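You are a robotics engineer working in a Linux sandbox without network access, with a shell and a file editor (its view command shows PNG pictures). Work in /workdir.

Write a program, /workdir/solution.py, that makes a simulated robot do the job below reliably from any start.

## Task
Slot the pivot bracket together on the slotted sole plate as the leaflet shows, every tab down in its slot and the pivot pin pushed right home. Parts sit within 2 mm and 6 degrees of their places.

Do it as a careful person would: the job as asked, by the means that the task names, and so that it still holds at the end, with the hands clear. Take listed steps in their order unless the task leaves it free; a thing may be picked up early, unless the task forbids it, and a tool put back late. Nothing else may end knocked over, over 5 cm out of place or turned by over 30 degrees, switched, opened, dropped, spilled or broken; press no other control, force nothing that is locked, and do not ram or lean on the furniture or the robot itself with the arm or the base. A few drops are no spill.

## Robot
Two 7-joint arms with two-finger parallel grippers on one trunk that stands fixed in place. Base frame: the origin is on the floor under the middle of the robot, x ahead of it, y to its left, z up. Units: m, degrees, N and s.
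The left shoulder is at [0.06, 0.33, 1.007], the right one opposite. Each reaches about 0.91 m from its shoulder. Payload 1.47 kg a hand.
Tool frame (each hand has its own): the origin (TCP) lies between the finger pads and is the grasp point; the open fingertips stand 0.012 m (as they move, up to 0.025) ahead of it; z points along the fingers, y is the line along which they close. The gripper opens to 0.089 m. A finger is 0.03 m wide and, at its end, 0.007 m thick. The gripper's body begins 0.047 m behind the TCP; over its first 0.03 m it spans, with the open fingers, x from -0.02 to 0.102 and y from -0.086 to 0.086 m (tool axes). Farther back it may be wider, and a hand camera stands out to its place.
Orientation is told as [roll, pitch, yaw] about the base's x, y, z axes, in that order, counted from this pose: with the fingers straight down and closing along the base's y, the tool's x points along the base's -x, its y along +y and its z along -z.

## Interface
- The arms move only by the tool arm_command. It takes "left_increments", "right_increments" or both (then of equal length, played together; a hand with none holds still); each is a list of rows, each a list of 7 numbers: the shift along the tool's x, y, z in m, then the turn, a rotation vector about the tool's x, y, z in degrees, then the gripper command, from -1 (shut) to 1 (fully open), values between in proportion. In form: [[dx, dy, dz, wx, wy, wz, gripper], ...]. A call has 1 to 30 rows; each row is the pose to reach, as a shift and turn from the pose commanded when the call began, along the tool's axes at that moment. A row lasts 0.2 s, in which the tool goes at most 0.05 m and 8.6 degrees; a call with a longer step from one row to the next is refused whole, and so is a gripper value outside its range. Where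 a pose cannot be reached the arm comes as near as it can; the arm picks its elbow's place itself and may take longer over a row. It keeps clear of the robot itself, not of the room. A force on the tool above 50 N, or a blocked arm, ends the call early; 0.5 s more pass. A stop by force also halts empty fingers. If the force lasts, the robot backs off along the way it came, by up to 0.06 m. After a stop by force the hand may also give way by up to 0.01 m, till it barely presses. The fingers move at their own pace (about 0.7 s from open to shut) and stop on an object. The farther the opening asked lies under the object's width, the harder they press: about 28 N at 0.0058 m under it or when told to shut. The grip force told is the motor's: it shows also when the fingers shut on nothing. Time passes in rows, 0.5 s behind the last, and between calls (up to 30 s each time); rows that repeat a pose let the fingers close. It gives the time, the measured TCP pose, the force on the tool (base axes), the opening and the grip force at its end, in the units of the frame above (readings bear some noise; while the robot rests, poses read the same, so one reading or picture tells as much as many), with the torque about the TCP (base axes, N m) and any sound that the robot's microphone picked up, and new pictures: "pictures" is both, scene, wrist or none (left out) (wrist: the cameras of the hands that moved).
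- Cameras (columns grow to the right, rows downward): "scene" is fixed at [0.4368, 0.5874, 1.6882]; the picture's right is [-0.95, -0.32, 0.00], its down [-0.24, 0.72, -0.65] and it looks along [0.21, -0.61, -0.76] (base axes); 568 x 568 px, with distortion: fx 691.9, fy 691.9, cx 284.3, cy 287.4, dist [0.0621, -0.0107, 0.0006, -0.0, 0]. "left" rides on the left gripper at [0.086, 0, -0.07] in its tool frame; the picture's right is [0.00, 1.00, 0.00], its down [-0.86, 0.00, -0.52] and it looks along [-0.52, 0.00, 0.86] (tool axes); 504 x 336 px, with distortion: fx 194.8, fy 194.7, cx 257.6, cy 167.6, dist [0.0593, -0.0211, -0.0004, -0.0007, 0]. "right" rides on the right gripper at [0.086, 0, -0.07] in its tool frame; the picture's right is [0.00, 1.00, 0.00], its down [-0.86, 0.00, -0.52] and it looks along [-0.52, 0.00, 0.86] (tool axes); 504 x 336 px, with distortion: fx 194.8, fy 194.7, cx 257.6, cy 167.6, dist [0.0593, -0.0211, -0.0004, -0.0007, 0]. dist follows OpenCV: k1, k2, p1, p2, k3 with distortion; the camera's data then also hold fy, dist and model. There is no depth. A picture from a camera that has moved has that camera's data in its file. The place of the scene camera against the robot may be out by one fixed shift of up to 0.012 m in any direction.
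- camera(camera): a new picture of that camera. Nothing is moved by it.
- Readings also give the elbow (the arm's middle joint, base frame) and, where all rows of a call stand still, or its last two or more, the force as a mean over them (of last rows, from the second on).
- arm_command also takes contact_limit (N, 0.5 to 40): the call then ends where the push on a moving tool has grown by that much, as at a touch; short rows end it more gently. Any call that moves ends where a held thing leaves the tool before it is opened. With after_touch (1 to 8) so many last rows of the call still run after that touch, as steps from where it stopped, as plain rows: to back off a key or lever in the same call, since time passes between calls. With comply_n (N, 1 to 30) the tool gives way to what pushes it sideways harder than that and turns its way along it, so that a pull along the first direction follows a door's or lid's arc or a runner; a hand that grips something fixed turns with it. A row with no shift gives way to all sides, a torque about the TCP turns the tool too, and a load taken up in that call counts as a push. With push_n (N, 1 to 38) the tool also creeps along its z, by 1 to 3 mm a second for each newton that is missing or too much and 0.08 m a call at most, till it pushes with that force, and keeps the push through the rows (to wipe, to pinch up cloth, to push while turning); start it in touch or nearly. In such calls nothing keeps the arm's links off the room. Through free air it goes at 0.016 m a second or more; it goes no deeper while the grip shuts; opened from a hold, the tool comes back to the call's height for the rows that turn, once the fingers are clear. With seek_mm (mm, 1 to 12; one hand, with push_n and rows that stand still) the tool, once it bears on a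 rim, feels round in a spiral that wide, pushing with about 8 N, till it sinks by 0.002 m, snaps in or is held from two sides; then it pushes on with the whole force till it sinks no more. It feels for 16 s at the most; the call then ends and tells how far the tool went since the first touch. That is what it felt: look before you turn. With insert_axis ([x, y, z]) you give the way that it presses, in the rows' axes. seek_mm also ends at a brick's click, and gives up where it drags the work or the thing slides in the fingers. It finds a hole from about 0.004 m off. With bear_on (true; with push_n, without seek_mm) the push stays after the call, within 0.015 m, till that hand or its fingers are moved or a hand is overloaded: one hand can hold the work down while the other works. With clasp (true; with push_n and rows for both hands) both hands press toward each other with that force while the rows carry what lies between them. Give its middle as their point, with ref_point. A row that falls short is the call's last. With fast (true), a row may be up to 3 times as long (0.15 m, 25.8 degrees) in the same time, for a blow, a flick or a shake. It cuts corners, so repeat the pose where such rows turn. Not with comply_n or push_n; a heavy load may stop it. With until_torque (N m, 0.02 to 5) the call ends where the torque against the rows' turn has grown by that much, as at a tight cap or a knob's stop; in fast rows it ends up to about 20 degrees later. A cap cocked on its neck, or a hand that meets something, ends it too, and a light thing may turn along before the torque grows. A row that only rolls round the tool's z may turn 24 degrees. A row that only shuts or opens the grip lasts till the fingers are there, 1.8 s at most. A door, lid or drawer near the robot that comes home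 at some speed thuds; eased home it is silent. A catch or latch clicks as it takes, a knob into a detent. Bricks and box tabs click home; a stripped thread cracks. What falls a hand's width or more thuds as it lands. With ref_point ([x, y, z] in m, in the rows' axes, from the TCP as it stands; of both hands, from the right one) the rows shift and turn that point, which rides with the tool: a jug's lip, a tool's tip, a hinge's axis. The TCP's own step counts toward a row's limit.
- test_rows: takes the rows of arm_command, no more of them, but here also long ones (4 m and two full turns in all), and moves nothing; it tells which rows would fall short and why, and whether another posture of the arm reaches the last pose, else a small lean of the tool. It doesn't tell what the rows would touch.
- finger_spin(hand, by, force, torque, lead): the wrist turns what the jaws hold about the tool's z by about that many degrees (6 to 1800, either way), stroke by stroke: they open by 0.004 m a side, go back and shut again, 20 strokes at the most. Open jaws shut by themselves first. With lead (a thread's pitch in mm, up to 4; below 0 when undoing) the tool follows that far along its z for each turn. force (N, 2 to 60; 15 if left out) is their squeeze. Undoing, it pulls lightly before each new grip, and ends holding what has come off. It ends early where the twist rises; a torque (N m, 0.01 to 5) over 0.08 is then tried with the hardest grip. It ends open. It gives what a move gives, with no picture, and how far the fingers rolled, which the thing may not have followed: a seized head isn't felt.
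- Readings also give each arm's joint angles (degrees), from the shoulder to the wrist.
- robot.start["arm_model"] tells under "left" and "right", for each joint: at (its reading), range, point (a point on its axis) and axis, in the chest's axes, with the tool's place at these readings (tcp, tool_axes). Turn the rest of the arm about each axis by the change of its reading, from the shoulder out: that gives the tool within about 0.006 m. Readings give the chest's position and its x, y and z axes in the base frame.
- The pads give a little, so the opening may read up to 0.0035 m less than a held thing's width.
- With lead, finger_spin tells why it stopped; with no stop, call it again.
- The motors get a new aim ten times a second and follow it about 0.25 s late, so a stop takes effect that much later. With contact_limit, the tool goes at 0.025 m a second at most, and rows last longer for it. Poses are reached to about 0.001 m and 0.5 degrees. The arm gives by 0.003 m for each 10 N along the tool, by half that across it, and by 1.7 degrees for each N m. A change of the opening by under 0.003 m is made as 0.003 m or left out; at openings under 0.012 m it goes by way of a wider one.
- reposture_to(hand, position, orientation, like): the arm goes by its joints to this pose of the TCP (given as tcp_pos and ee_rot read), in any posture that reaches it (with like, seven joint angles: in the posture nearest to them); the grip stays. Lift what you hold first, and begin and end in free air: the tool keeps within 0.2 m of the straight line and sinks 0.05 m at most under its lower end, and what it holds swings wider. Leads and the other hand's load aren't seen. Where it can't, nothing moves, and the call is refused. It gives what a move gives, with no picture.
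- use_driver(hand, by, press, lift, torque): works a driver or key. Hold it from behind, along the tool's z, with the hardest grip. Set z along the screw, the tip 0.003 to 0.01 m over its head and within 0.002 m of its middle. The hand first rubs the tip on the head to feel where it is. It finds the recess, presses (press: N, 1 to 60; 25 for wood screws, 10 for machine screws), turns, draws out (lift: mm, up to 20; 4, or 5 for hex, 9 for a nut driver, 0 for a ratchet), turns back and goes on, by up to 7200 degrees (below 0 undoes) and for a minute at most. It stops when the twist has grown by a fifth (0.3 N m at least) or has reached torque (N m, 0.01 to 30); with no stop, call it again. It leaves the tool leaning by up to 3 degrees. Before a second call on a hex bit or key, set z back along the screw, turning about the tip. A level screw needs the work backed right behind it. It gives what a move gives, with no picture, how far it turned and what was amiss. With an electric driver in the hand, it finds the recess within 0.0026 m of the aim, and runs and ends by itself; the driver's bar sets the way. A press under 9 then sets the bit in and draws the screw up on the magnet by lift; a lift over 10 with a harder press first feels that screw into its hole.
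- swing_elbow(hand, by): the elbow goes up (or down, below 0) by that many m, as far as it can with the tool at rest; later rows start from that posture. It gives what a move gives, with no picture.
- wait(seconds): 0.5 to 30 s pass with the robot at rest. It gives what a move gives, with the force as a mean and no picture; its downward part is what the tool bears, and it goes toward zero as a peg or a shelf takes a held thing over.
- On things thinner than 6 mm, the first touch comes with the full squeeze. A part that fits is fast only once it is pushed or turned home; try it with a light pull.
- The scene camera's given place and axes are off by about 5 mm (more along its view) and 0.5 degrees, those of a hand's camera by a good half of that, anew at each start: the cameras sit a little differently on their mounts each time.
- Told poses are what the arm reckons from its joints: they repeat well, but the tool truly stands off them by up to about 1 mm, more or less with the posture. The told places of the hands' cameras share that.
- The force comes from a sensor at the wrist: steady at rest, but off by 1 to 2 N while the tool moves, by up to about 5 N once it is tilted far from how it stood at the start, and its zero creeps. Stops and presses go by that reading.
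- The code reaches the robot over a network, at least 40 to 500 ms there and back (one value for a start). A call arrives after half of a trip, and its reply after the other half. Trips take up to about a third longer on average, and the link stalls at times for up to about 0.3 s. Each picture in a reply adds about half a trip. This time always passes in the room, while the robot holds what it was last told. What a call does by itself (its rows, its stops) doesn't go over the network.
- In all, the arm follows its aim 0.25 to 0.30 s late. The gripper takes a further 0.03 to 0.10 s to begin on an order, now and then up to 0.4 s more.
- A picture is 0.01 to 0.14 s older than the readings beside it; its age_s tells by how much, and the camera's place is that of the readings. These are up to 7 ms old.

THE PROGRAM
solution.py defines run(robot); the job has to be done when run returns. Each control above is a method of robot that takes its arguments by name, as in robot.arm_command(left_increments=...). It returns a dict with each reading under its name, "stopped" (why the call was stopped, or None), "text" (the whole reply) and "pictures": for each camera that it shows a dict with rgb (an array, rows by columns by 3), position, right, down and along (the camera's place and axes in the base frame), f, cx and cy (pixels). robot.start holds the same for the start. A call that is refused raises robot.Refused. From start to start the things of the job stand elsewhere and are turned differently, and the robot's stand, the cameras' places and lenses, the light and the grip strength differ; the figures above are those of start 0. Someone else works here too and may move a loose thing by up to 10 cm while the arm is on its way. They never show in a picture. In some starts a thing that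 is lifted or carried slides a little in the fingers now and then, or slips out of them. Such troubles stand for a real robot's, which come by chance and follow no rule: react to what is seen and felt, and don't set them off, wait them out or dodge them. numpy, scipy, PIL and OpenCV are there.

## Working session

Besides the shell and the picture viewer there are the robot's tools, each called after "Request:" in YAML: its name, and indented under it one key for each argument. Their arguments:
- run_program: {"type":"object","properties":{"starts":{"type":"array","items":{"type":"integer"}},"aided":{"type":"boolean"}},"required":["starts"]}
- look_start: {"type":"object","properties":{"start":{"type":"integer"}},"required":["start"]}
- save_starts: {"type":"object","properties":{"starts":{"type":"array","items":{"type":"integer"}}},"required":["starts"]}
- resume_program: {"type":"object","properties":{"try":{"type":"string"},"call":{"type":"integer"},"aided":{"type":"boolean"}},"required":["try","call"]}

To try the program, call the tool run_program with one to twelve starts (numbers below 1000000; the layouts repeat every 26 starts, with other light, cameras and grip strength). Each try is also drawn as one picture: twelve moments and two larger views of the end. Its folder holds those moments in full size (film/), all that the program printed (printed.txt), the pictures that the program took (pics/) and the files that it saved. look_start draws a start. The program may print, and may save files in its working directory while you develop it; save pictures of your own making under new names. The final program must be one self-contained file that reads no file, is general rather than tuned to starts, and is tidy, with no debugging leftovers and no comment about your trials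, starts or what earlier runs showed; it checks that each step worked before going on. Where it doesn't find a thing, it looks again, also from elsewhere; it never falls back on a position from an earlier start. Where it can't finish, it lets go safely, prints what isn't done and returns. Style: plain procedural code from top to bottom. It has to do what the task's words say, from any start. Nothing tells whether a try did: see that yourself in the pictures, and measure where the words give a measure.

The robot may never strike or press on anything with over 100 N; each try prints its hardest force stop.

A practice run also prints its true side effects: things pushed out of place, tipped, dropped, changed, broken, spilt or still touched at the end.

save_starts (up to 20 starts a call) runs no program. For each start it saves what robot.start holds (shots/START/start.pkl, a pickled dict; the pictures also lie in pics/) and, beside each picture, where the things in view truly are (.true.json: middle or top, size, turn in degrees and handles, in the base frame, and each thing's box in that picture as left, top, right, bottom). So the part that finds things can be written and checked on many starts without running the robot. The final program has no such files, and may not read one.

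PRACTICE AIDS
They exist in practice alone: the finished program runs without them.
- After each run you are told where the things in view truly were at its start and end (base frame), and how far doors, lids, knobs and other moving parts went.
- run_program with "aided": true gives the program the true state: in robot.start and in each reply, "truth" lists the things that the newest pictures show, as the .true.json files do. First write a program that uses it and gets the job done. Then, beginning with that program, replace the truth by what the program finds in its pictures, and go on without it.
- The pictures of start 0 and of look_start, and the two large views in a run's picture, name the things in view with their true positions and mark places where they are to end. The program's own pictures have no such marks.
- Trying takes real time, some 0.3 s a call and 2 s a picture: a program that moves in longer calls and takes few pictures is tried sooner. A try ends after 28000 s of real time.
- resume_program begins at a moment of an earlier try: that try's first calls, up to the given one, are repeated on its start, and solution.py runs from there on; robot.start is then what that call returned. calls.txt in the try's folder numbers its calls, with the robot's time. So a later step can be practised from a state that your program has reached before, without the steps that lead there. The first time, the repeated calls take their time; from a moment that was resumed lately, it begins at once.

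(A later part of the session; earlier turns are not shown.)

Request:
run_program:
  starts: [362,363,364,365,366,367,368,369,370,371,372,373]

```text
start 362: the program ran to its end; ended at 1040 s after 655 calls; force stops 1, the hardest at 50 N; side effects: none; picture: runs/068_start362/film.png
truly, at the start (base frame, m): slotted sole plate middle [0.708, -0.039, 0.743], turned 3.0 degrees; long rib middle [0.71, 0.195, 0.771], turned -90.0 degrees; sloped cross rib middle [0.61, 0.195, 0.769], turned -90.0 degrees; round-topped cheek plate middle [0.765, -0.247, 0.799], turned -90.0 degrees; long rib middle [0.76, 0.195, 0.771], turned -90.0 degrees; sloped cross rib middle [0.66, 0.195, 0.769], turned -90.0 degrees; round-topped cheek plate middle [0.765, -0.333, 0.799], turned -90.0 degrees; narrow deck plate middle [0.67, -0.29, 0.765], turned -90.0 degrees; threaded weld boss middle [0.646, 0.305, 0.75], turned 75.0 degrees; threaded weld boss middle [0.61, -0.164, 0.75], turned 118.0 degrees; threaded weld boss middle [0.552, -0.011, 0.75], turned -127.0 degrees; threaded weld boss middle [0.561, 0.079, 0.75], turned 128.0 degrees; pivot pin middle [0.584, -0.29, 0.764], turned 0.0 degrees; blue stop pin middle [0.587, 0.404, 0.768], turned -90.0 degrees
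truly, at the end (base frame, m): slotted sole plate middle [0.632, -0.01, 0.743], turned 3.0 degrees; long rib middle [0.633, -0.033, 0.766], turned 3.0 degrees; sloped cross rib middle [0.572, -0.014, 0.763], turned -87.0 degrees; round-topped cheek plate middle [0.652, -0.009, 0.795], turned -87.0 degrees; long rib middle [0.631, 0.012, 0.766], turned 3.0 degrees; sloped cross rib middle [0.692, -0.008, 0.763], turned -87.0 degrees; round-topped cheek plate middle [0.613, -0.011, 0.795], turned 93.0 degrees; narrow deck plate middle [0.633, -0.01, 0.789], turned -177.0 degrees; threaded weld boss middle [0.721, 0.047, 0.751], turned 32.0 degrees; threaded weld boss middle [0.726, -0.058, 0.751], turned 93.0 degrees; threaded weld boss middle [0.543, -0.067, 0.751], turned -116.0 degrees; threaded weld boss middle [0.538, 0.037, 0.751], turned 159.0 degrees; pivot pin middle [0.631, -0.01, 0.821], turned -88.0 degrees; blue stop pin middle [0.643, 0.404, 0.768], turned -90.0 degrees; short frame tube middle [0.76, 0.401, 0.752], turned 0.0 degrees; short frame tube middle [0.76, 0.463, 0.752], turned 0.0 degrees
Looking again: a part slipped out of the fingers
The bracket is together.

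start 363: the program ran to its end; ended at 870 s after 608 calls; force stops 0; side effects: none; picture: runs/068_start363/film.png
truly, at the start (base frame, m): slotted sole plate middle [0.73, -0.071, 0.743], turned -102.0 degrees; long rib middle [0.71, 0.195, 0.771], turned -90.0 degrees; sloped cross rib middle [0.61, 0.195, 0.769], turned -90.0 degrees; round-topped cheek plate middle [0.765, -0.247, 0.799], turned -90.0 degrees; long rib middle [0.76, 0.195, 0.771], turned -90.0 degrees; sloped cross rib middle [0.66, 0.195, 0.769], turned -90.0 degrees; round-topped cheek plate middle [0.765, -0.333, 0.799], turned -90.0 degrees; narrow deck plate middle [0.67, -0.29, 0.765], turned -90.0 degrees; threaded weld boss middle [0.567, 0.008, 0.75], turned 166.0 degrees; threaded weld boss middle [0.599, -0.049, 0.75], turned 89.0 degrees; threaded weld boss middle [0.538, 0.194, 0.75], turned -111.0 degrees; threaded weld boss middle [0.859, 0.018, 0.75], turned 121.0 degrees; pivot pin middle [0.584, -0.29, 0.764], turned 0.0 degrees; blue stop pin middle [0.587, 0.404, 0.768], turned -90.0 degrees; blue stop pin middle [0.643, 0.404, 0.768], turned -90.0 degrees
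truly, at the end (base frame, m): slotted sole plate middle [0.653, -0.042, 0.743], turned -102.0 degrees; long rib middle [0.631, -0.037, 0.766], turned -102.0 degrees; sloped cross rib middle [0.641, -0.101, 0.763], turned -12.0 degrees; round-topped cheek plate middle [0.657, -0.021, 0.795], turned 168.0 degrees; long rib middle [0.675, -0.046, 0.766], turned -102.0 degrees; sloped cross rib middle [0.665, 0.017, 0.763], turned -12.0 degrees; round-topped cheek plate middle [0.649, -0.061, 0.795], turned -11.0 degrees; narrow deck plate middle [0.653, -0.041, 0.789], turned -102.0 degrees; threaded weld boss middle [0.584, -0.122, 0.751], turned -161.0 degrees; threaded weld boss middle [0.685, -0.143, 0.751], turned 49.0 degrees; threaded weld boss middle [0.621, 0.058, 0.751], turned -124.0 degrees; threaded weld boss middle [0.723, 0.038, 0.751], turned 81.0 degrees; pivot pin middle [0.653, -0.041, 0.821], turned -12.0 degrees; blue stop pin middle [0.587, 0.404, 0.768], turned -90.0 degrees; blue stop pin middle [0.587, 0.46, 0.768], turned -90.0 degrees; blue stop pin middle [0.643, 0.404, 0.768], turned -90.0 degrees
The bracket is together.

start 364: the program ran to its end; ended at 527 s after 275 calls; force stops 0; side effects: none; picture: runs/068_start364/film.png
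truly, at the start (base frame, m): slotted sole plate middle [0.733, -0.075, 0.743], turned -100.0 degrees; long rib middle [0.71, 0.195, 0.771], turned -90.0 degrees; sloped cross rib middle [0.61, 0.195, 0.769], turned -90.0 degrees; round-topped cheek plate middle [0.765, -0.247, 0.799], turned -90.0 degrees; long rib middle [0.76, 0.195, 0.771], turned -90.0 degrees; sloped cross rib middle [0.66, 0.195, 0.769], turned -90.0 degrees; round-topped cheek plate middle [0.765, -0.333, 0.799], turned -90.0 degrees; narrow deck plate middle [0.67, -0.29, 0.765], turned -90.0 degrees; threaded weld boss middle [0.586, 0.064, 0.75], turned 154.0 degrees; threaded weld boss middle [0.612, -0.049, 0.75], turned 84.0 degrees; threaded weld boss middle [0.555, -0.119, 0.75], turned -117.0 degrees; threaded weld boss middle [0.557, -0.165, 0.75], turned 4.0 degrees; pivot pin middle [0.584, -0.29, 0.764], turned 0.0 degrees; blue stop pin middle [0.587, 0.404, 0.768], turned -90.0 degrees; blue stop pin middle [0.643, 0.404, 0.768], turned -90.0 degrees; blue stop pin middle [0.587, 0.46, 0.768], turned -90.0 degrees
truly, at the end (base frame, m): slotted sole plate middle [0.762, -0.024, 0.743], turned -100.0 degrees; long rib middle [0.71, 0.195, 0.771], turned -90.0 degrees; sloped cross rib middle [0.61, 0.195, 0.769], turned -90.0 degrees; round-topped cheek plate middle [0.765, -0.247, 0.799], turned -90.0 degrees; long rib middle [0.76, 0.195, 0.771], turned -90.0 degrees; sloped cross rib middle [0.66, 0.195, 0.769], turned -90.0 degrees; round-topped cheek plate middle [0.765, -0.333, 0.799], turned -90.0 degrees; narrow deck plate middle [0.67, -0.29, 0.765], turned -90.0 degrees; threaded weld boss middle [0.727, 0.076, 0.751], turned 140.0 degrees; threaded weld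 boss middle [0.798, -0.124, 0.751], turned 120.0 degrees; threaded weld boss middle [0.695, -0.105, 0.751], turned -110.0 degrees; threaded weld boss middle [0.549, -0.184, 0.75], turned -27.0 degrees; pivot pin middle [0.584, -0.29, 0.764], turned 0.0 degrees; short frame tube middle [0.76, 0.401, 0.752], turned 0.0 degrees
Not seated: boss, long rib, long rib, cross rib, cross rib, deck, cheek, cheek, pin

start 365: the program ran to its end; ended at 1008 s after 676 calls; force stops 0; side effects: none; picture: runs/068_start365/film.png
truly, at the start (base frame, m): slotted sole plate middle [0.687, -0.093, 0.743], turned 93.0 degrees; long rib middle [0.71, 0.145, 0.771], turned -90.0 degrees; sloped cross rib middle [0.61, 0.145, 0.769], turned -90.0 degrees; round-topped cheek plate middle [0.765, -0.297, 0.799], turned -90.0 degrees; long rib middle [0.76, 0.145, 0.771], turned -90.0 degrees; sloped cross rib middle [0.66, 0.145, 0.769], turned -90.0 degrees; round-topped cheek plate middle [0.765, -0.383, 0.799], turned -90.0 degrees; narrow deck plate middle [0.67, -0.34, 0.765], turned -90.0 degrees; threaded weld boss middle [0.797, 0.06, 0.75], turned 103.0 degrees; threaded weld boss middle [0.58, -0.076, 0.75], turned 3.0 degrees; threaded weld boss middle [0.544, 0.038, 0.75], turned 19.0 degrees; threaded weld boss middle [0.832, -0.441, 0.75], turned 148.0 degrees; pivot pin middle [0.584, -0.34, 0.764], turned 0.0 degrees; orange star knob middle [0.57, 0.535, 0.754], turned 0.0 degrees; blue stop pin middle [0.587, 0.466, 0.768], turned -90.0 degrees; red spacer block middle [0.575, 0.634, 0.75], turned -90.0 degrees
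truly, at the end (base frame, m): slotted sole plate middle [0.631, -0.093, 0.743], turned 94.0 degrees; long rib middle [0.609, -0.094, 0.766], turned -86.0 degrees; sloped cross rib middle [0.635, -0.153, 0.763], turned -176.0 degrees; round-topped cheek plate middle [0.629, -0.072, 0.795], turned -176.0 degrees; long rib middle [0.654, -0.091, 0.766], turned -86.0 degrees; sloped cross rib middle [0.627, -0.033, 0.763], turned 4.0 degrees; round-topped cheek plate middle [0.632, -0.112, 0.795], turned 4.0 degrees; narrow deck plate middle [0.631, -0.092, 0.789], turned 94.0 degrees; threaded weld boss middle [0.676, 0.003, 0.751], turned 121.0 degrees; threaded weld boss middle [0.586, -0.188, 0.751], turned -1.0 degrees; threaded weld boss middle [0.573, -0.005, 0.751], turned 5.0 degrees; threaded weld boss middle [0.69, -0.181, 0.751], turned -164.0 degrees; pivot pin middle [0.631, -0.092, 0.821], turned 4.0 degrees; short frame tube middle [0.76, 0.351, 0.752], turned 0.0 degrees
Looking again: a part slipped out of the fingers
The bracket is together.

start 366: the program ran to its end; ended at 921 s after 585 calls; force stops 0; side effects: none; picture: runs/068_start366/film.png
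truly, at the start (base frame, m): slotted sole plate middle [0.702, 0.016, 0.743], turned -173.0 degrees; long rib middle [0.71, 0.245, 0.771], turned -90.0 degrees; sloped cross rib middle [0.61, 0.245, 0.769], turned -90.0 degrees; round-topped cheek plate middle [0.765, -0.197, 0.799], turned -90.0 degrees; long rib middle [0.76, 0.245, 0.771], turned -90.0 degrees; sloped cross rib middle [0.66, 0.245, 0.769], turned -90.0 degrees; round-topped cheek plate middle [0.765, -0.283, 0.799], turned -90.0 degrees; narrow deck plate middle [0.67, -0.24, 0.765], turned -90.0 degrees; threaded weld boss middle [0.6, -0.157, 0.75], turned -133.0 degrees; threaded weld boss middle [0.546, 0.335, 0.75], turned 154.0 degrees; threaded weld boss middle [0.803, -0.2, 0.75], turned 176.0 degrees; threaded weld boss middle [0.679, -0.108, 0.75], turned -91.0 degrees; pivot pin middle [0.584, -0.24, 0.764], turned 0.0 degrees; blue stop pin middle [0.587, 0.454, 0.768], turned -90.0 degrees; blue stop pin middle [0.643, 0.454, 0.768], turned -90.0 degrees; blue stop pin middle [0.587, 0.51, 0.768], turned -90.0 degrees
truly, at the end (base frame, m): slotted sole plate middle [0.645, 0.045, 0.743], turned -173.0 degrees; long rib middle [0.648, 0.023, 0.766], turned 7.0 degrees; sloped cross rib middle [0.586, 0.038, 0.763], turned -83.0 degrees; round-topped cheek plate middle [0.666, 0.047, 0.795], turned -83.0 degrees; long rib middle [0.643, 0.067, 0.766], turned 7.0 degrees; sloped cross rib middle [0.705, 0.052, 0.764], turned -83.0 degrees; round-topped cheek plate middle [0.626, 0.043, 0.795], turned -83.0 degrees; narrow deck plate middle [0.646, 0.045, 0.789], turned -173.0 degrees; threaded weld boss middle [0.56, -0.018, 0.751], turned -96.0 degrees; threaded weld boss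 middle [0.731, 0.107, 0.751], turned 102.0 degrees; threaded weld boss middle [0.742, 0.004, 0.751], turned -145.0 degrees; threaded weld boss middle [0.548, 0.086, 0.751], turned -69.0 degrees; pivot pin middle [0.646, 0.045, 0.821], turned -83.0 degrees; blue stop pin middle [0.587, 0.454, 0.768], turned -90.0 degrees; blue stop pin middle [0.587, 0.51, 0.768], turned -90.0 degrees; blue stop pin middle [0.643, 0.454, 0.768], turned -90.0 degrees
The bracket is together.

start 367: the program ran to its end; ended at 954 s after 638 calls; force stops 0; side effects: none; picture: runs/068_start367/film.png
truly, at the start (base frame, m): slotted sole plate middle [0.717, -0.051, 0.743], turned -91.0 degrees; long rib middle [0.71, 0.195, 0.771], turned -90.0 degrees; sloped cross rib middle [0.61, 0.195, 0.769], turned -90.0 degrees; round-topped cheek plate middle [0.765, -0.247, 0.799], turned -90.0 degrees; long rib middle [0.76, 0.195, 0.771], turned -90.0 degrees; sloped cross rib middle [0.66, 0.195, 0.769], turned -90.0 degrees; round-topped cheek plate middle [0.765, -0.333, 0.799], turned -90.0 degrees; narrow deck plate middle [0.67, -0.29, 0.765], turned -90.0 degrees; threaded weld boss middle [0.571, -0.2, 0.75], turned 84.0 degrees; threaded weld boss middle [0.821, 0.052, 0.75], turned -135.0 degrees; threaded weld boss middle [0.569, 0.056, 0.75], turned 58.0 degrees; threaded weld boss middle [0.576, -0.032, 0.75], turned 118.0 degrees; pivot pin middle [0.584, -0.29, 0.764], turned 0.0 degrees; blue stop pin middle [0.587, 0.404, 0.768], turned -90.0 degrees; blue stop pin middle [0.643, 0.404, 0.768], turned -90.0 degrees; blue stop pin middle [0.587, 0.46, 0.768], turned -90.0 degrees
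truly, at the end (base frame, m): slotted sole plate middle [0.641, -0.023, 0.743], turned -91.0 degrees; long rib middle [0.619, -0.022, 0.766], turned -91.0 degrees; sloped cross rib middle [0.64, -0.083, 0.764], turned -1.0 degrees; round-topped cheek plate middle [0.642, -0.002, 0.795], turned 179.0 degrees; long rib middle [0.664, -0.023, 0.766], turned -91.0 degrees; sloped cross rib middle [0.642, 0.037, 0.763], turned -1.0 degrees; round-topped cheek plate middle [0.64, -0.042, 0.795], turned -1.0 degrees; narrow deck plate middle [0.641, -0.022, 0.789], turned -91.0 degrees; threaded weld boss middle [0.69, -0.116, 0.754], turned 89.0 degrees; threaded weld boss middle [0.695, 0.068, 0.751], turned -92.0 degrees; threaded weld boss middle [0.591, 0.07, 0.751], turned 58.0 degrees; threaded weld boss middle [0.587, -0.114, 0.751], turned 132.0 degrees; pivot pin middle [0.641, -0.023, 0.821], turned -2.0 degrees; blue stop pin middle [0.587, 0.404, 0.768], turned -90.0 degrees; blue stop pin middle [0.643, 0.404, 0.768], turned -90.0 degrees; blue stop pin middle [0.643, 0.46, 0.768], turned -90.0 degrees
The bracket is together.

start 368: the program ran to its end; ended at 1050 s after 645 calls; force stops 0; side effects: none; picture: runs/068_start368/film.png
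truly, at the start (base frame, m): slotted sole plate middle [0.7, -0.12, 0.743], turned 68.0 degrees; long rib middle [0.71, 0.145, 0.771], turned -90.0 degrees; sloped cross rib middle [0.61, 0.145, 0.769], turned -90.0 degrees; round-topped cheek plate middle [0.765, -0.297, 0.799], turned -90.0 degrees; long rib middle [0.76, 0.145, 0.771], turned -90.0 degrees; sloped cross rib middle [0.66, 0.145, 0.769], turned -90.0 degrees; round-topped cheek plate middle [0.765, -0.383, 0.799], turned -90.0 degrees; narrow deck plate middle [0.67, -0.34, 0.765], turned -90.0 degrees; threaded weld boss middle [0.544, -0.235, 0.75], turned -105.0 degrees; threaded weld boss middle [0.55, 0.108, 0.75], turned -34.0 degrees; threaded weld boss middle [0.558, -0.013, 0.75], turned -173.0 degrees; threaded weld boss middle [0.632, 0.04, 0.75], turned -119.0 degrees; pivot pin middle [0.584, -0.34, 0.764], turned 0.0 degrees; blue stop pin middle [0.587, 0.354, 0.768], turned -90.0 degrees; blue stop pin middle [0.643, 0.354, 0.768], turned -90.0 degrees; blue stop pin middle [0.587, 0.41, 0.768], turned -90.0 degrees
truly, at the end (base frame, m): slotted sole plate middle [0.624, -0.091, 0.743], turned 88.0 degrees; long rib middle [0.602, -0.09, 0.766], turned -92.0 degrees; sloped cross rib middle [0.622, -0.151, 0.763], turned 178.0 degrees; round-topped cheek plate middle [0.625, -0.07, 0.795], turned 178.0 degrees; long rib middle [0.647, -0.092, 0.766], turned -92.0 degrees; sloped cross rib middle [0.626, -0.031, 0.763], turned -2.0 degrees; round-topped cheek plate middle [0.624, -0.11, 0.795], turned -2.0 degrees; narrow deck plate middle [0.624, -0.091, 0.789], turned 88.0 degrees; threaded weld boss middle [0.672, -0.186, 0.751], turned -107.0 degrees; threaded weld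 boss middle [0.575, 0.002, 0.751], turned -72.0 degrees; threaded weld boss middle [0.568, -0.181, 0.751], turned -158.0 degrees; threaded weld boss middle [0.679, -0.002, 0.751], turned 178.0 degrees; pivot pin middle [0.624, -0.091, 0.821], turned -2.0 degrees
Looking again: the boss is not where it was
The bracket is together.

start 369: the program ran to its end; ended at 1040 s after 628 calls; force stops 0; side effects: none; picture: runs/068_start369/film.png
truly, at the start (base frame, m): slotted sole plate middle [0.687, 0.018, 0.743], turned -97.0 degrees; long rib middle [0.71, 0.245, 0.771], turned -90.0 degrees; sloped cross rib middle [0.61, 0.245, 0.769], turned -90.0 degrees; round-topped cheek plate middle [0.765, -0.197, 0.799], turned -90.0 degrees; long rib middle [0.76, 0.245, 0.771], turned -90.0 degrees; sloped cross rib middle [0.66, 0.245, 0.769], turned -90.0 degrees; round-topped cheek plate middle [0.765, -0.283, 0.799], turned -90.0 degrees; narrow deck plate middle [0.67, -0.24, 0.765], turned -90.0 degrees; threaded weld boss middle [0.813, 0.133, 0.75], turned -102.0 degrees; threaded weld boss middle [0.562, -0.132, 0.75], turned -5.0 degrees; threaded weld boss middle [0.558, -0.083, 0.75], turned -180.0 degrees; threaded weld boss middle [0.823, -0.079, 0.75], turned -161.0 degrees; pivot pin middle [0.584, -0.24, 0.764], turned 0.0 degrees
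truly, at the end (base frame, m): slotted sole plate middle [0.671, 0.017, 0.743], turned -97.0 degrees; long rib middle [0.648, 0.019, 0.766], turned -97.0 degrees; sloped cross rib middle [0.663, -0.043, 0.763], turned -7.0 degrees; round-topped cheek plate middle [0.673, 0.037, 0.795], turned 173.0 degrees; long rib middle [0.693, 0.014, 0.766], turned -97.0 degrees; sloped cross rib middle [0.678, 0.076, 0.763], turned -7.0 degrees; round-topped cheek plate middle [0.668, -0.002, 0.795], turned 173.0 degrees; narrow deck plate middle [0.67, 0.017, 0.789], turned -97.0 degrees; threaded weld boss middle [0.733, 0.102, 0.751], turned -123.0 degrees; threaded weld boss middle [0.607, -0.068, 0.751], turned 1.0 degrees; threaded weld boss middle [0.63, 0.115, 0.751], turned 131.0 degrees; threaded weld boss middle [0.711, -0.081, 0.751], turned 144.0 degrees; pivot pin middle [0.671, 0.017, 0.821], turned -7.0 degrees
Looking again: a part slipped out of the fingers
The bracket is together.

start 370: the program ran to its end; ended at 996 s after 732 calls; force stops 0; side effects: none; picture: runs/068_start370/film.png
truly, at the start (base frame, m): slotted sole plate middle [0.676, -0.064, 0.743], turned -92.0 degrees; long rib middle [0.71, 0.195, 0.771], turned -90.0 degrees; sloped cross rib middle [0.61, 0.195, 0.769], turned -90.0 degrees; round-topped cheek plate middle [0.765, -0.247, 0.799], turned -90.0 degrees; long rib middle [0.76, 0.195, 0.771], turned -90.0 degrees; sloped cross rib middle [0.66, 0.195, 0.769], turned -90.0 degrees; round-topped cheek plate middle [0.765, -0.333, 0.799], turned -90.0 degrees; narrow deck plate middle [0.67, -0.29, 0.765], turned -90.0 degrees; threaded weld boss middle [0.543, 0.166, 0.75], turned -3.0 degrees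; threaded weld boss middle [0.566, -0.144, 0.75], turned -179.0 degrees; threaded weld boss middle [0.545, -0.038, 0.75], turned 2.0 degrees; threaded weld boss middle [0.563, 0.036, 0.75], turned 74.0 degrees; pivot pin middle [0.584, -0.29, 0.764], turned 0.0 degrees; blue stop pin middle [0.587, 0.404, 0.768], turned -90.0 degrees
truly, at the end (base frame, m): slotted sole plate middle [0.64, -0.037, 0.743], turned -92.0 degrees; long rib middle [0.618, -0.036, 0.766], turned -92.0 degrees; sloped cross rib middle [0.638, -0.097, 0.763], turned -2.0 degrees; round-topped cheek plate middle [0.641, -0.016, 0.795], turned 178.0 degrees; long rib middle [0.663, -0.038, 0.766], turned -92.0 degrees; sloped cross rib middle [0.642, 0.023, 0.763], turned -2.0 degrees; round-topped cheek plate middle [0.639, -0.056, 0.795], turned -2.0 degrees; narrow deck plate middle [0.64, -0.037, 0.789], turned -92.0 degrees; threaded weld boss middle [0.591, 0.057, 0.751], turned -20.0 degrees; threaded weld boss middle [0.688, -0.131, 0.751], turned 178.0 degrees; threaded weld boss middle [0.585, -0.128, 0.751], turned 47.0 degrees; pivot pin middle [0.64, -0.037, 0.821], turned -2.0 degrees; blue stop pin middle [0.587, 0.404, 0.768], turned -90.0 degrees; blue stop pin middle [0.587, 0.46, 0.768], turned -90.0 degrees; blue stop pin middle [0.643, 0.404, 0.768], turned -90.0 degrees; blue stop pin middle [0.587, 0.516, 0.768], turned -90.0 degrees
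The bracket is together.

start 371: the program ran to its end; ended at 989 s after 646 calls; force stops 0; side effects: none; picture: runs/068_start371/film.png
truly, at the start (base frame, m): slotted sole plate middle [0.692, 0.03, 0.743], turned -91.0 degrees; long rib middle [0.71, 0.245, 0.771], turned -90.0 degrees; sloped cross rib middle [0.61, 0.245, 0.769], turned -90.0 degrees; round-topped cheek plate middle [0.765, -0.197, 0.799], turned -90.0 degrees; long rib middle [0.76, 0.245, 0.771], turned -90.0 degrees; sloped cross rib middle [0.66, 0.245, 0.769], turned -90.0 degrees; round-topped cheek plate middle [0.765, -0.283, 0.799], turned -90.0 degrees; narrow deck plate middle [0.67, -0.24, 0.765], turned -90.0 degrees; threaded weld boss middle [0.545, -0.092, 0.75], turned -90.0 degrees; threaded weld boss middle [0.549, 0.087, 0.75], turned -31.0 degrees; threaded weld boss middle [0.816, -0.068, 0.75], turned 63.0 degrees; threaded weld boss middle [0.56, -0.148, 0.75], turned 148.0 degrees; pivot pin middle [0.584, -0.24, 0.764], turned 0.0 degrees; orange star knob middle [0.57, 0.635, 0.754], turned 0.0 degrees; blue stop pin middle [0.587, 0.566, 0.768], turned -90.0 degrees; blue stop pin middle [0.587, 0.51, 0.768], turned -90.0 degrees
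truly, at the end (base frame, m): slotted sole plate middle [0.656, 0.03, 0.743], turned -91.0 degrees; long rib middle [0.633, 0.031, 0.766], turned -91.0 degrees; sloped cross rib middle [0.655, -0.03, 0.763], turned -1.0 degrees; round-topped cheek plate middle [0.656, 0.051, 0.795], turned 179.0 degrees; long rib middle [0.679, 0.03, 0.766], turned -91.0 degrees; sloped cross rib middle [0.657, 0.09, 0.763], turned -1.0 degrees; round-topped cheek plate middle [0.656, 0.011, 0.795], turned 179.0 degrees; narrow deck plate middle [0.656, 0.031, 0.789], turned -91.0 degrees; threaded weld boss middle [0.605, 0.123, 0.751], turned -75.0 degrees; threaded weld boss middle [0.708, 0.121, 0.751], turned -17.0 degrees; threaded weld boss middle [0.707, -0.063, 0.751], turned 105.0 degrees; threaded weld boss middle [0.603, -0.062, 0.751], turned 178.0 degrees; pivot pin middle [0.656, 0.031, 0.821], turned -1.0 degrees; blue stop pin middle [0.587, 0.454, 0.768], turned -90.0 degrees; blue stop pin middle [0.587, 0.51, 0.768], turned -90.0 degrees; blue stop pin middle [0.643, 0.454, 0.768], turned -90.0 degrees
Looking again: a part slipped out of the fingers
The bracket is together.

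start 372: the program ran to its end; ended at 720 s after 535 calls; force stops 0; side effects: none; picture: runs/068_start372/film.png
truly, at the start (base frame, m): slotted sole plate middle [0.745, -0.098, 0.743], turned 159.0 degrees; long rib middle [0.71, 0.145, 0.771], turned -90.0 degrees; sloped cross rib middle [0.61, 0.145, 0.769], turned -90.0 degrees; round-topped cheek plate middle [0.765, -0.297, 0.799], turned -90.0 degrees; long rib middle [0.76, 0.145, 0.771], turned -90.0 degrees; sloped cross rib middle [0.66, 0.145, 0.769], turned -90.0 degrees; round-topped cheek plate middle [0.765, -0.383, 0.799], turned -90.0 degrees; narrow deck plate middle [0.67, -0.34, 0.765], turned -90.0 degrees; threaded weld boss middle [0.841, 0.104, 0.75], turned -43.0 degrees; threaded weld boss middle [0.549, -0.084, 0.75], turned 99.0 degrees; threaded weld boss middle [0.625, -0.49, 0.75], turned -22.0 degrees; threaded weld boss middle [0.566, -0.019, 0.75], turned -137.0 degrees; pivot pin middle [0.584, -0.34, 0.764], turned 0.0 degrees; blue stop pin middle [0.587, 0.466, 0.768], turned -90.0 degrees; orange star knob middle [0.57, 0.535, 0.754], turned 0.0 degrees; blue stop pin middle [0.587, 0.41, 0.768], turned -90.0 degrees
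truly, at the end (base frame, m): slotted sole plate middle [0.69, -0.098, 0.743], turned 157.0 degrees; long rib middle [0.681, -0.119, 0.766], turned -23.0 degrees; sloped cross rib middle [0.745, -0.122, 0.764], turned -113.0 degrees; round-topped cheek plate middle [0.673, -0.091, 0.795], turned -113.0 degrees; long rib middle [0.699, -0.078, 0.766], turned -23.0 degrees; sloped cross rib middle [0.635, -0.075, 0.764], turned -113.0 degrees; round-topped cheek plate middle [0.709, -0.106, 0.795], turned 67.0 degrees; narrow deck plate middle [0.691, -0.098, 0.789], turned -23.0 degrees; threaded weld boss middle [0.625, -0.014, 0.751], turned -111.0 degrees; threaded weld boss middle [0.585, -0.11, 0.751], turned 134.0 degrees; threaded weld boss middle [0.754, -0.182, 0.751], turned -13.0 degrees; threaded weld boss middle [0.795, -0.086, 0.751], turned -99.0 degrees; pivot pin middle [0.69, -0.098, 0.821], turned -113.0 degrees; short frame tube middle [0.76, 0.351, 0.752], turned 0.0 degrees
The bracket is together.

start 373: the program ran to its end; ended at 879 s after 628 calls; force stops 0; side effects: none; picture: runs/068_start373/film.png
truly, at the start (base frame, m): slotted sole plate middle [0.697, -0.056, 0.743], turned -113.0 degrees; long rib middle [0.71, 0.195, 0.771], turned -90.0 degrees; sloped cross rib middle [0.61, 0.195, 0.769], turned -90.0 degrees; round-topped cheek plate middle [0.765, -0.247, 0.799], turned -90.0 degrees; long rib middle [0.76, 0.195, 0.771], turned -90.0 degrees; sloped cross rib middle [0.66, 0.195, 0.769], turned -90.0 degrees; round-topped cheek plate middle [0.765, -0.333, 0.799], turned -90.0 degrees; narrow deck plate middle [0.67, -0.29, 0.765], turned -90.0 degrees; threaded weld boss middle [0.555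, -0.166, 0.75], turned -13.0 degrees; threaded weld boss middle [0.543, 0.284, 0.75], turned -133.0 degrees; threaded weld boss middle [0.516, -0.116, 0.75], turned 25.0 degrees; threaded weld boss middle [0.535, -0.004, 0.75], turned 132.0 degrees; pivot pin middle [0.584, -0.29, 0.764], turned 0.0 degrees; blue stop pin middle [0.587, 0.404, 0.768], turned -90.0 degrees
truly, at the end (base frame, m): slotted sole plate middle [0.64, -0.028, 0.743], turned -94.0 degrees; long rib middle [0.618, -0.026, 0.766], turned -94.0 degrees; sloped cross rib middle [0.636, -0.088, 0.763], turned -4.0 degrees; round-topped cheek plate middle [0.642, -0.007, 0.795], turned 176.0 degrees; long rib middle [0.663, -0.03, 0.766], turned -94.0 degrees; sloped cross rib middle [0.645, 0.032, 0.764], turned -4.0 degrees; round-topped cheek plate middle [0.639, -0.047, 0.795], turned -4.0 degrees; narrow deck plate middle [0.64, -0.028, 0.789], turned -94.0 degrees; threaded weld boss middle [0.685, -0.124, 0.751], turned -34.0 degrees; threaded weld boss middle [0.595, 0.067, 0.751], turned -154.0 degrees; threaded weld boss middle [0.582, -0.116, 0.751], turned 23.0 degrees; pivot pin middle [0.641, -0.028, 0.821], turned -4.0 degrees; blue stop pin middle [0.587, 0.404, 0.768], turned -90.0 degrees; blue stop pin middle [0.587, 0.46, 0.768], turned -90.0 degrees; blue stop pin middle [0.643, 0.404, 0.768], turned -90.0 degrees; blue stop pin middle [0.587, 0.516, 0.768], turned -90.0 degrees
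The bracket is together.
```

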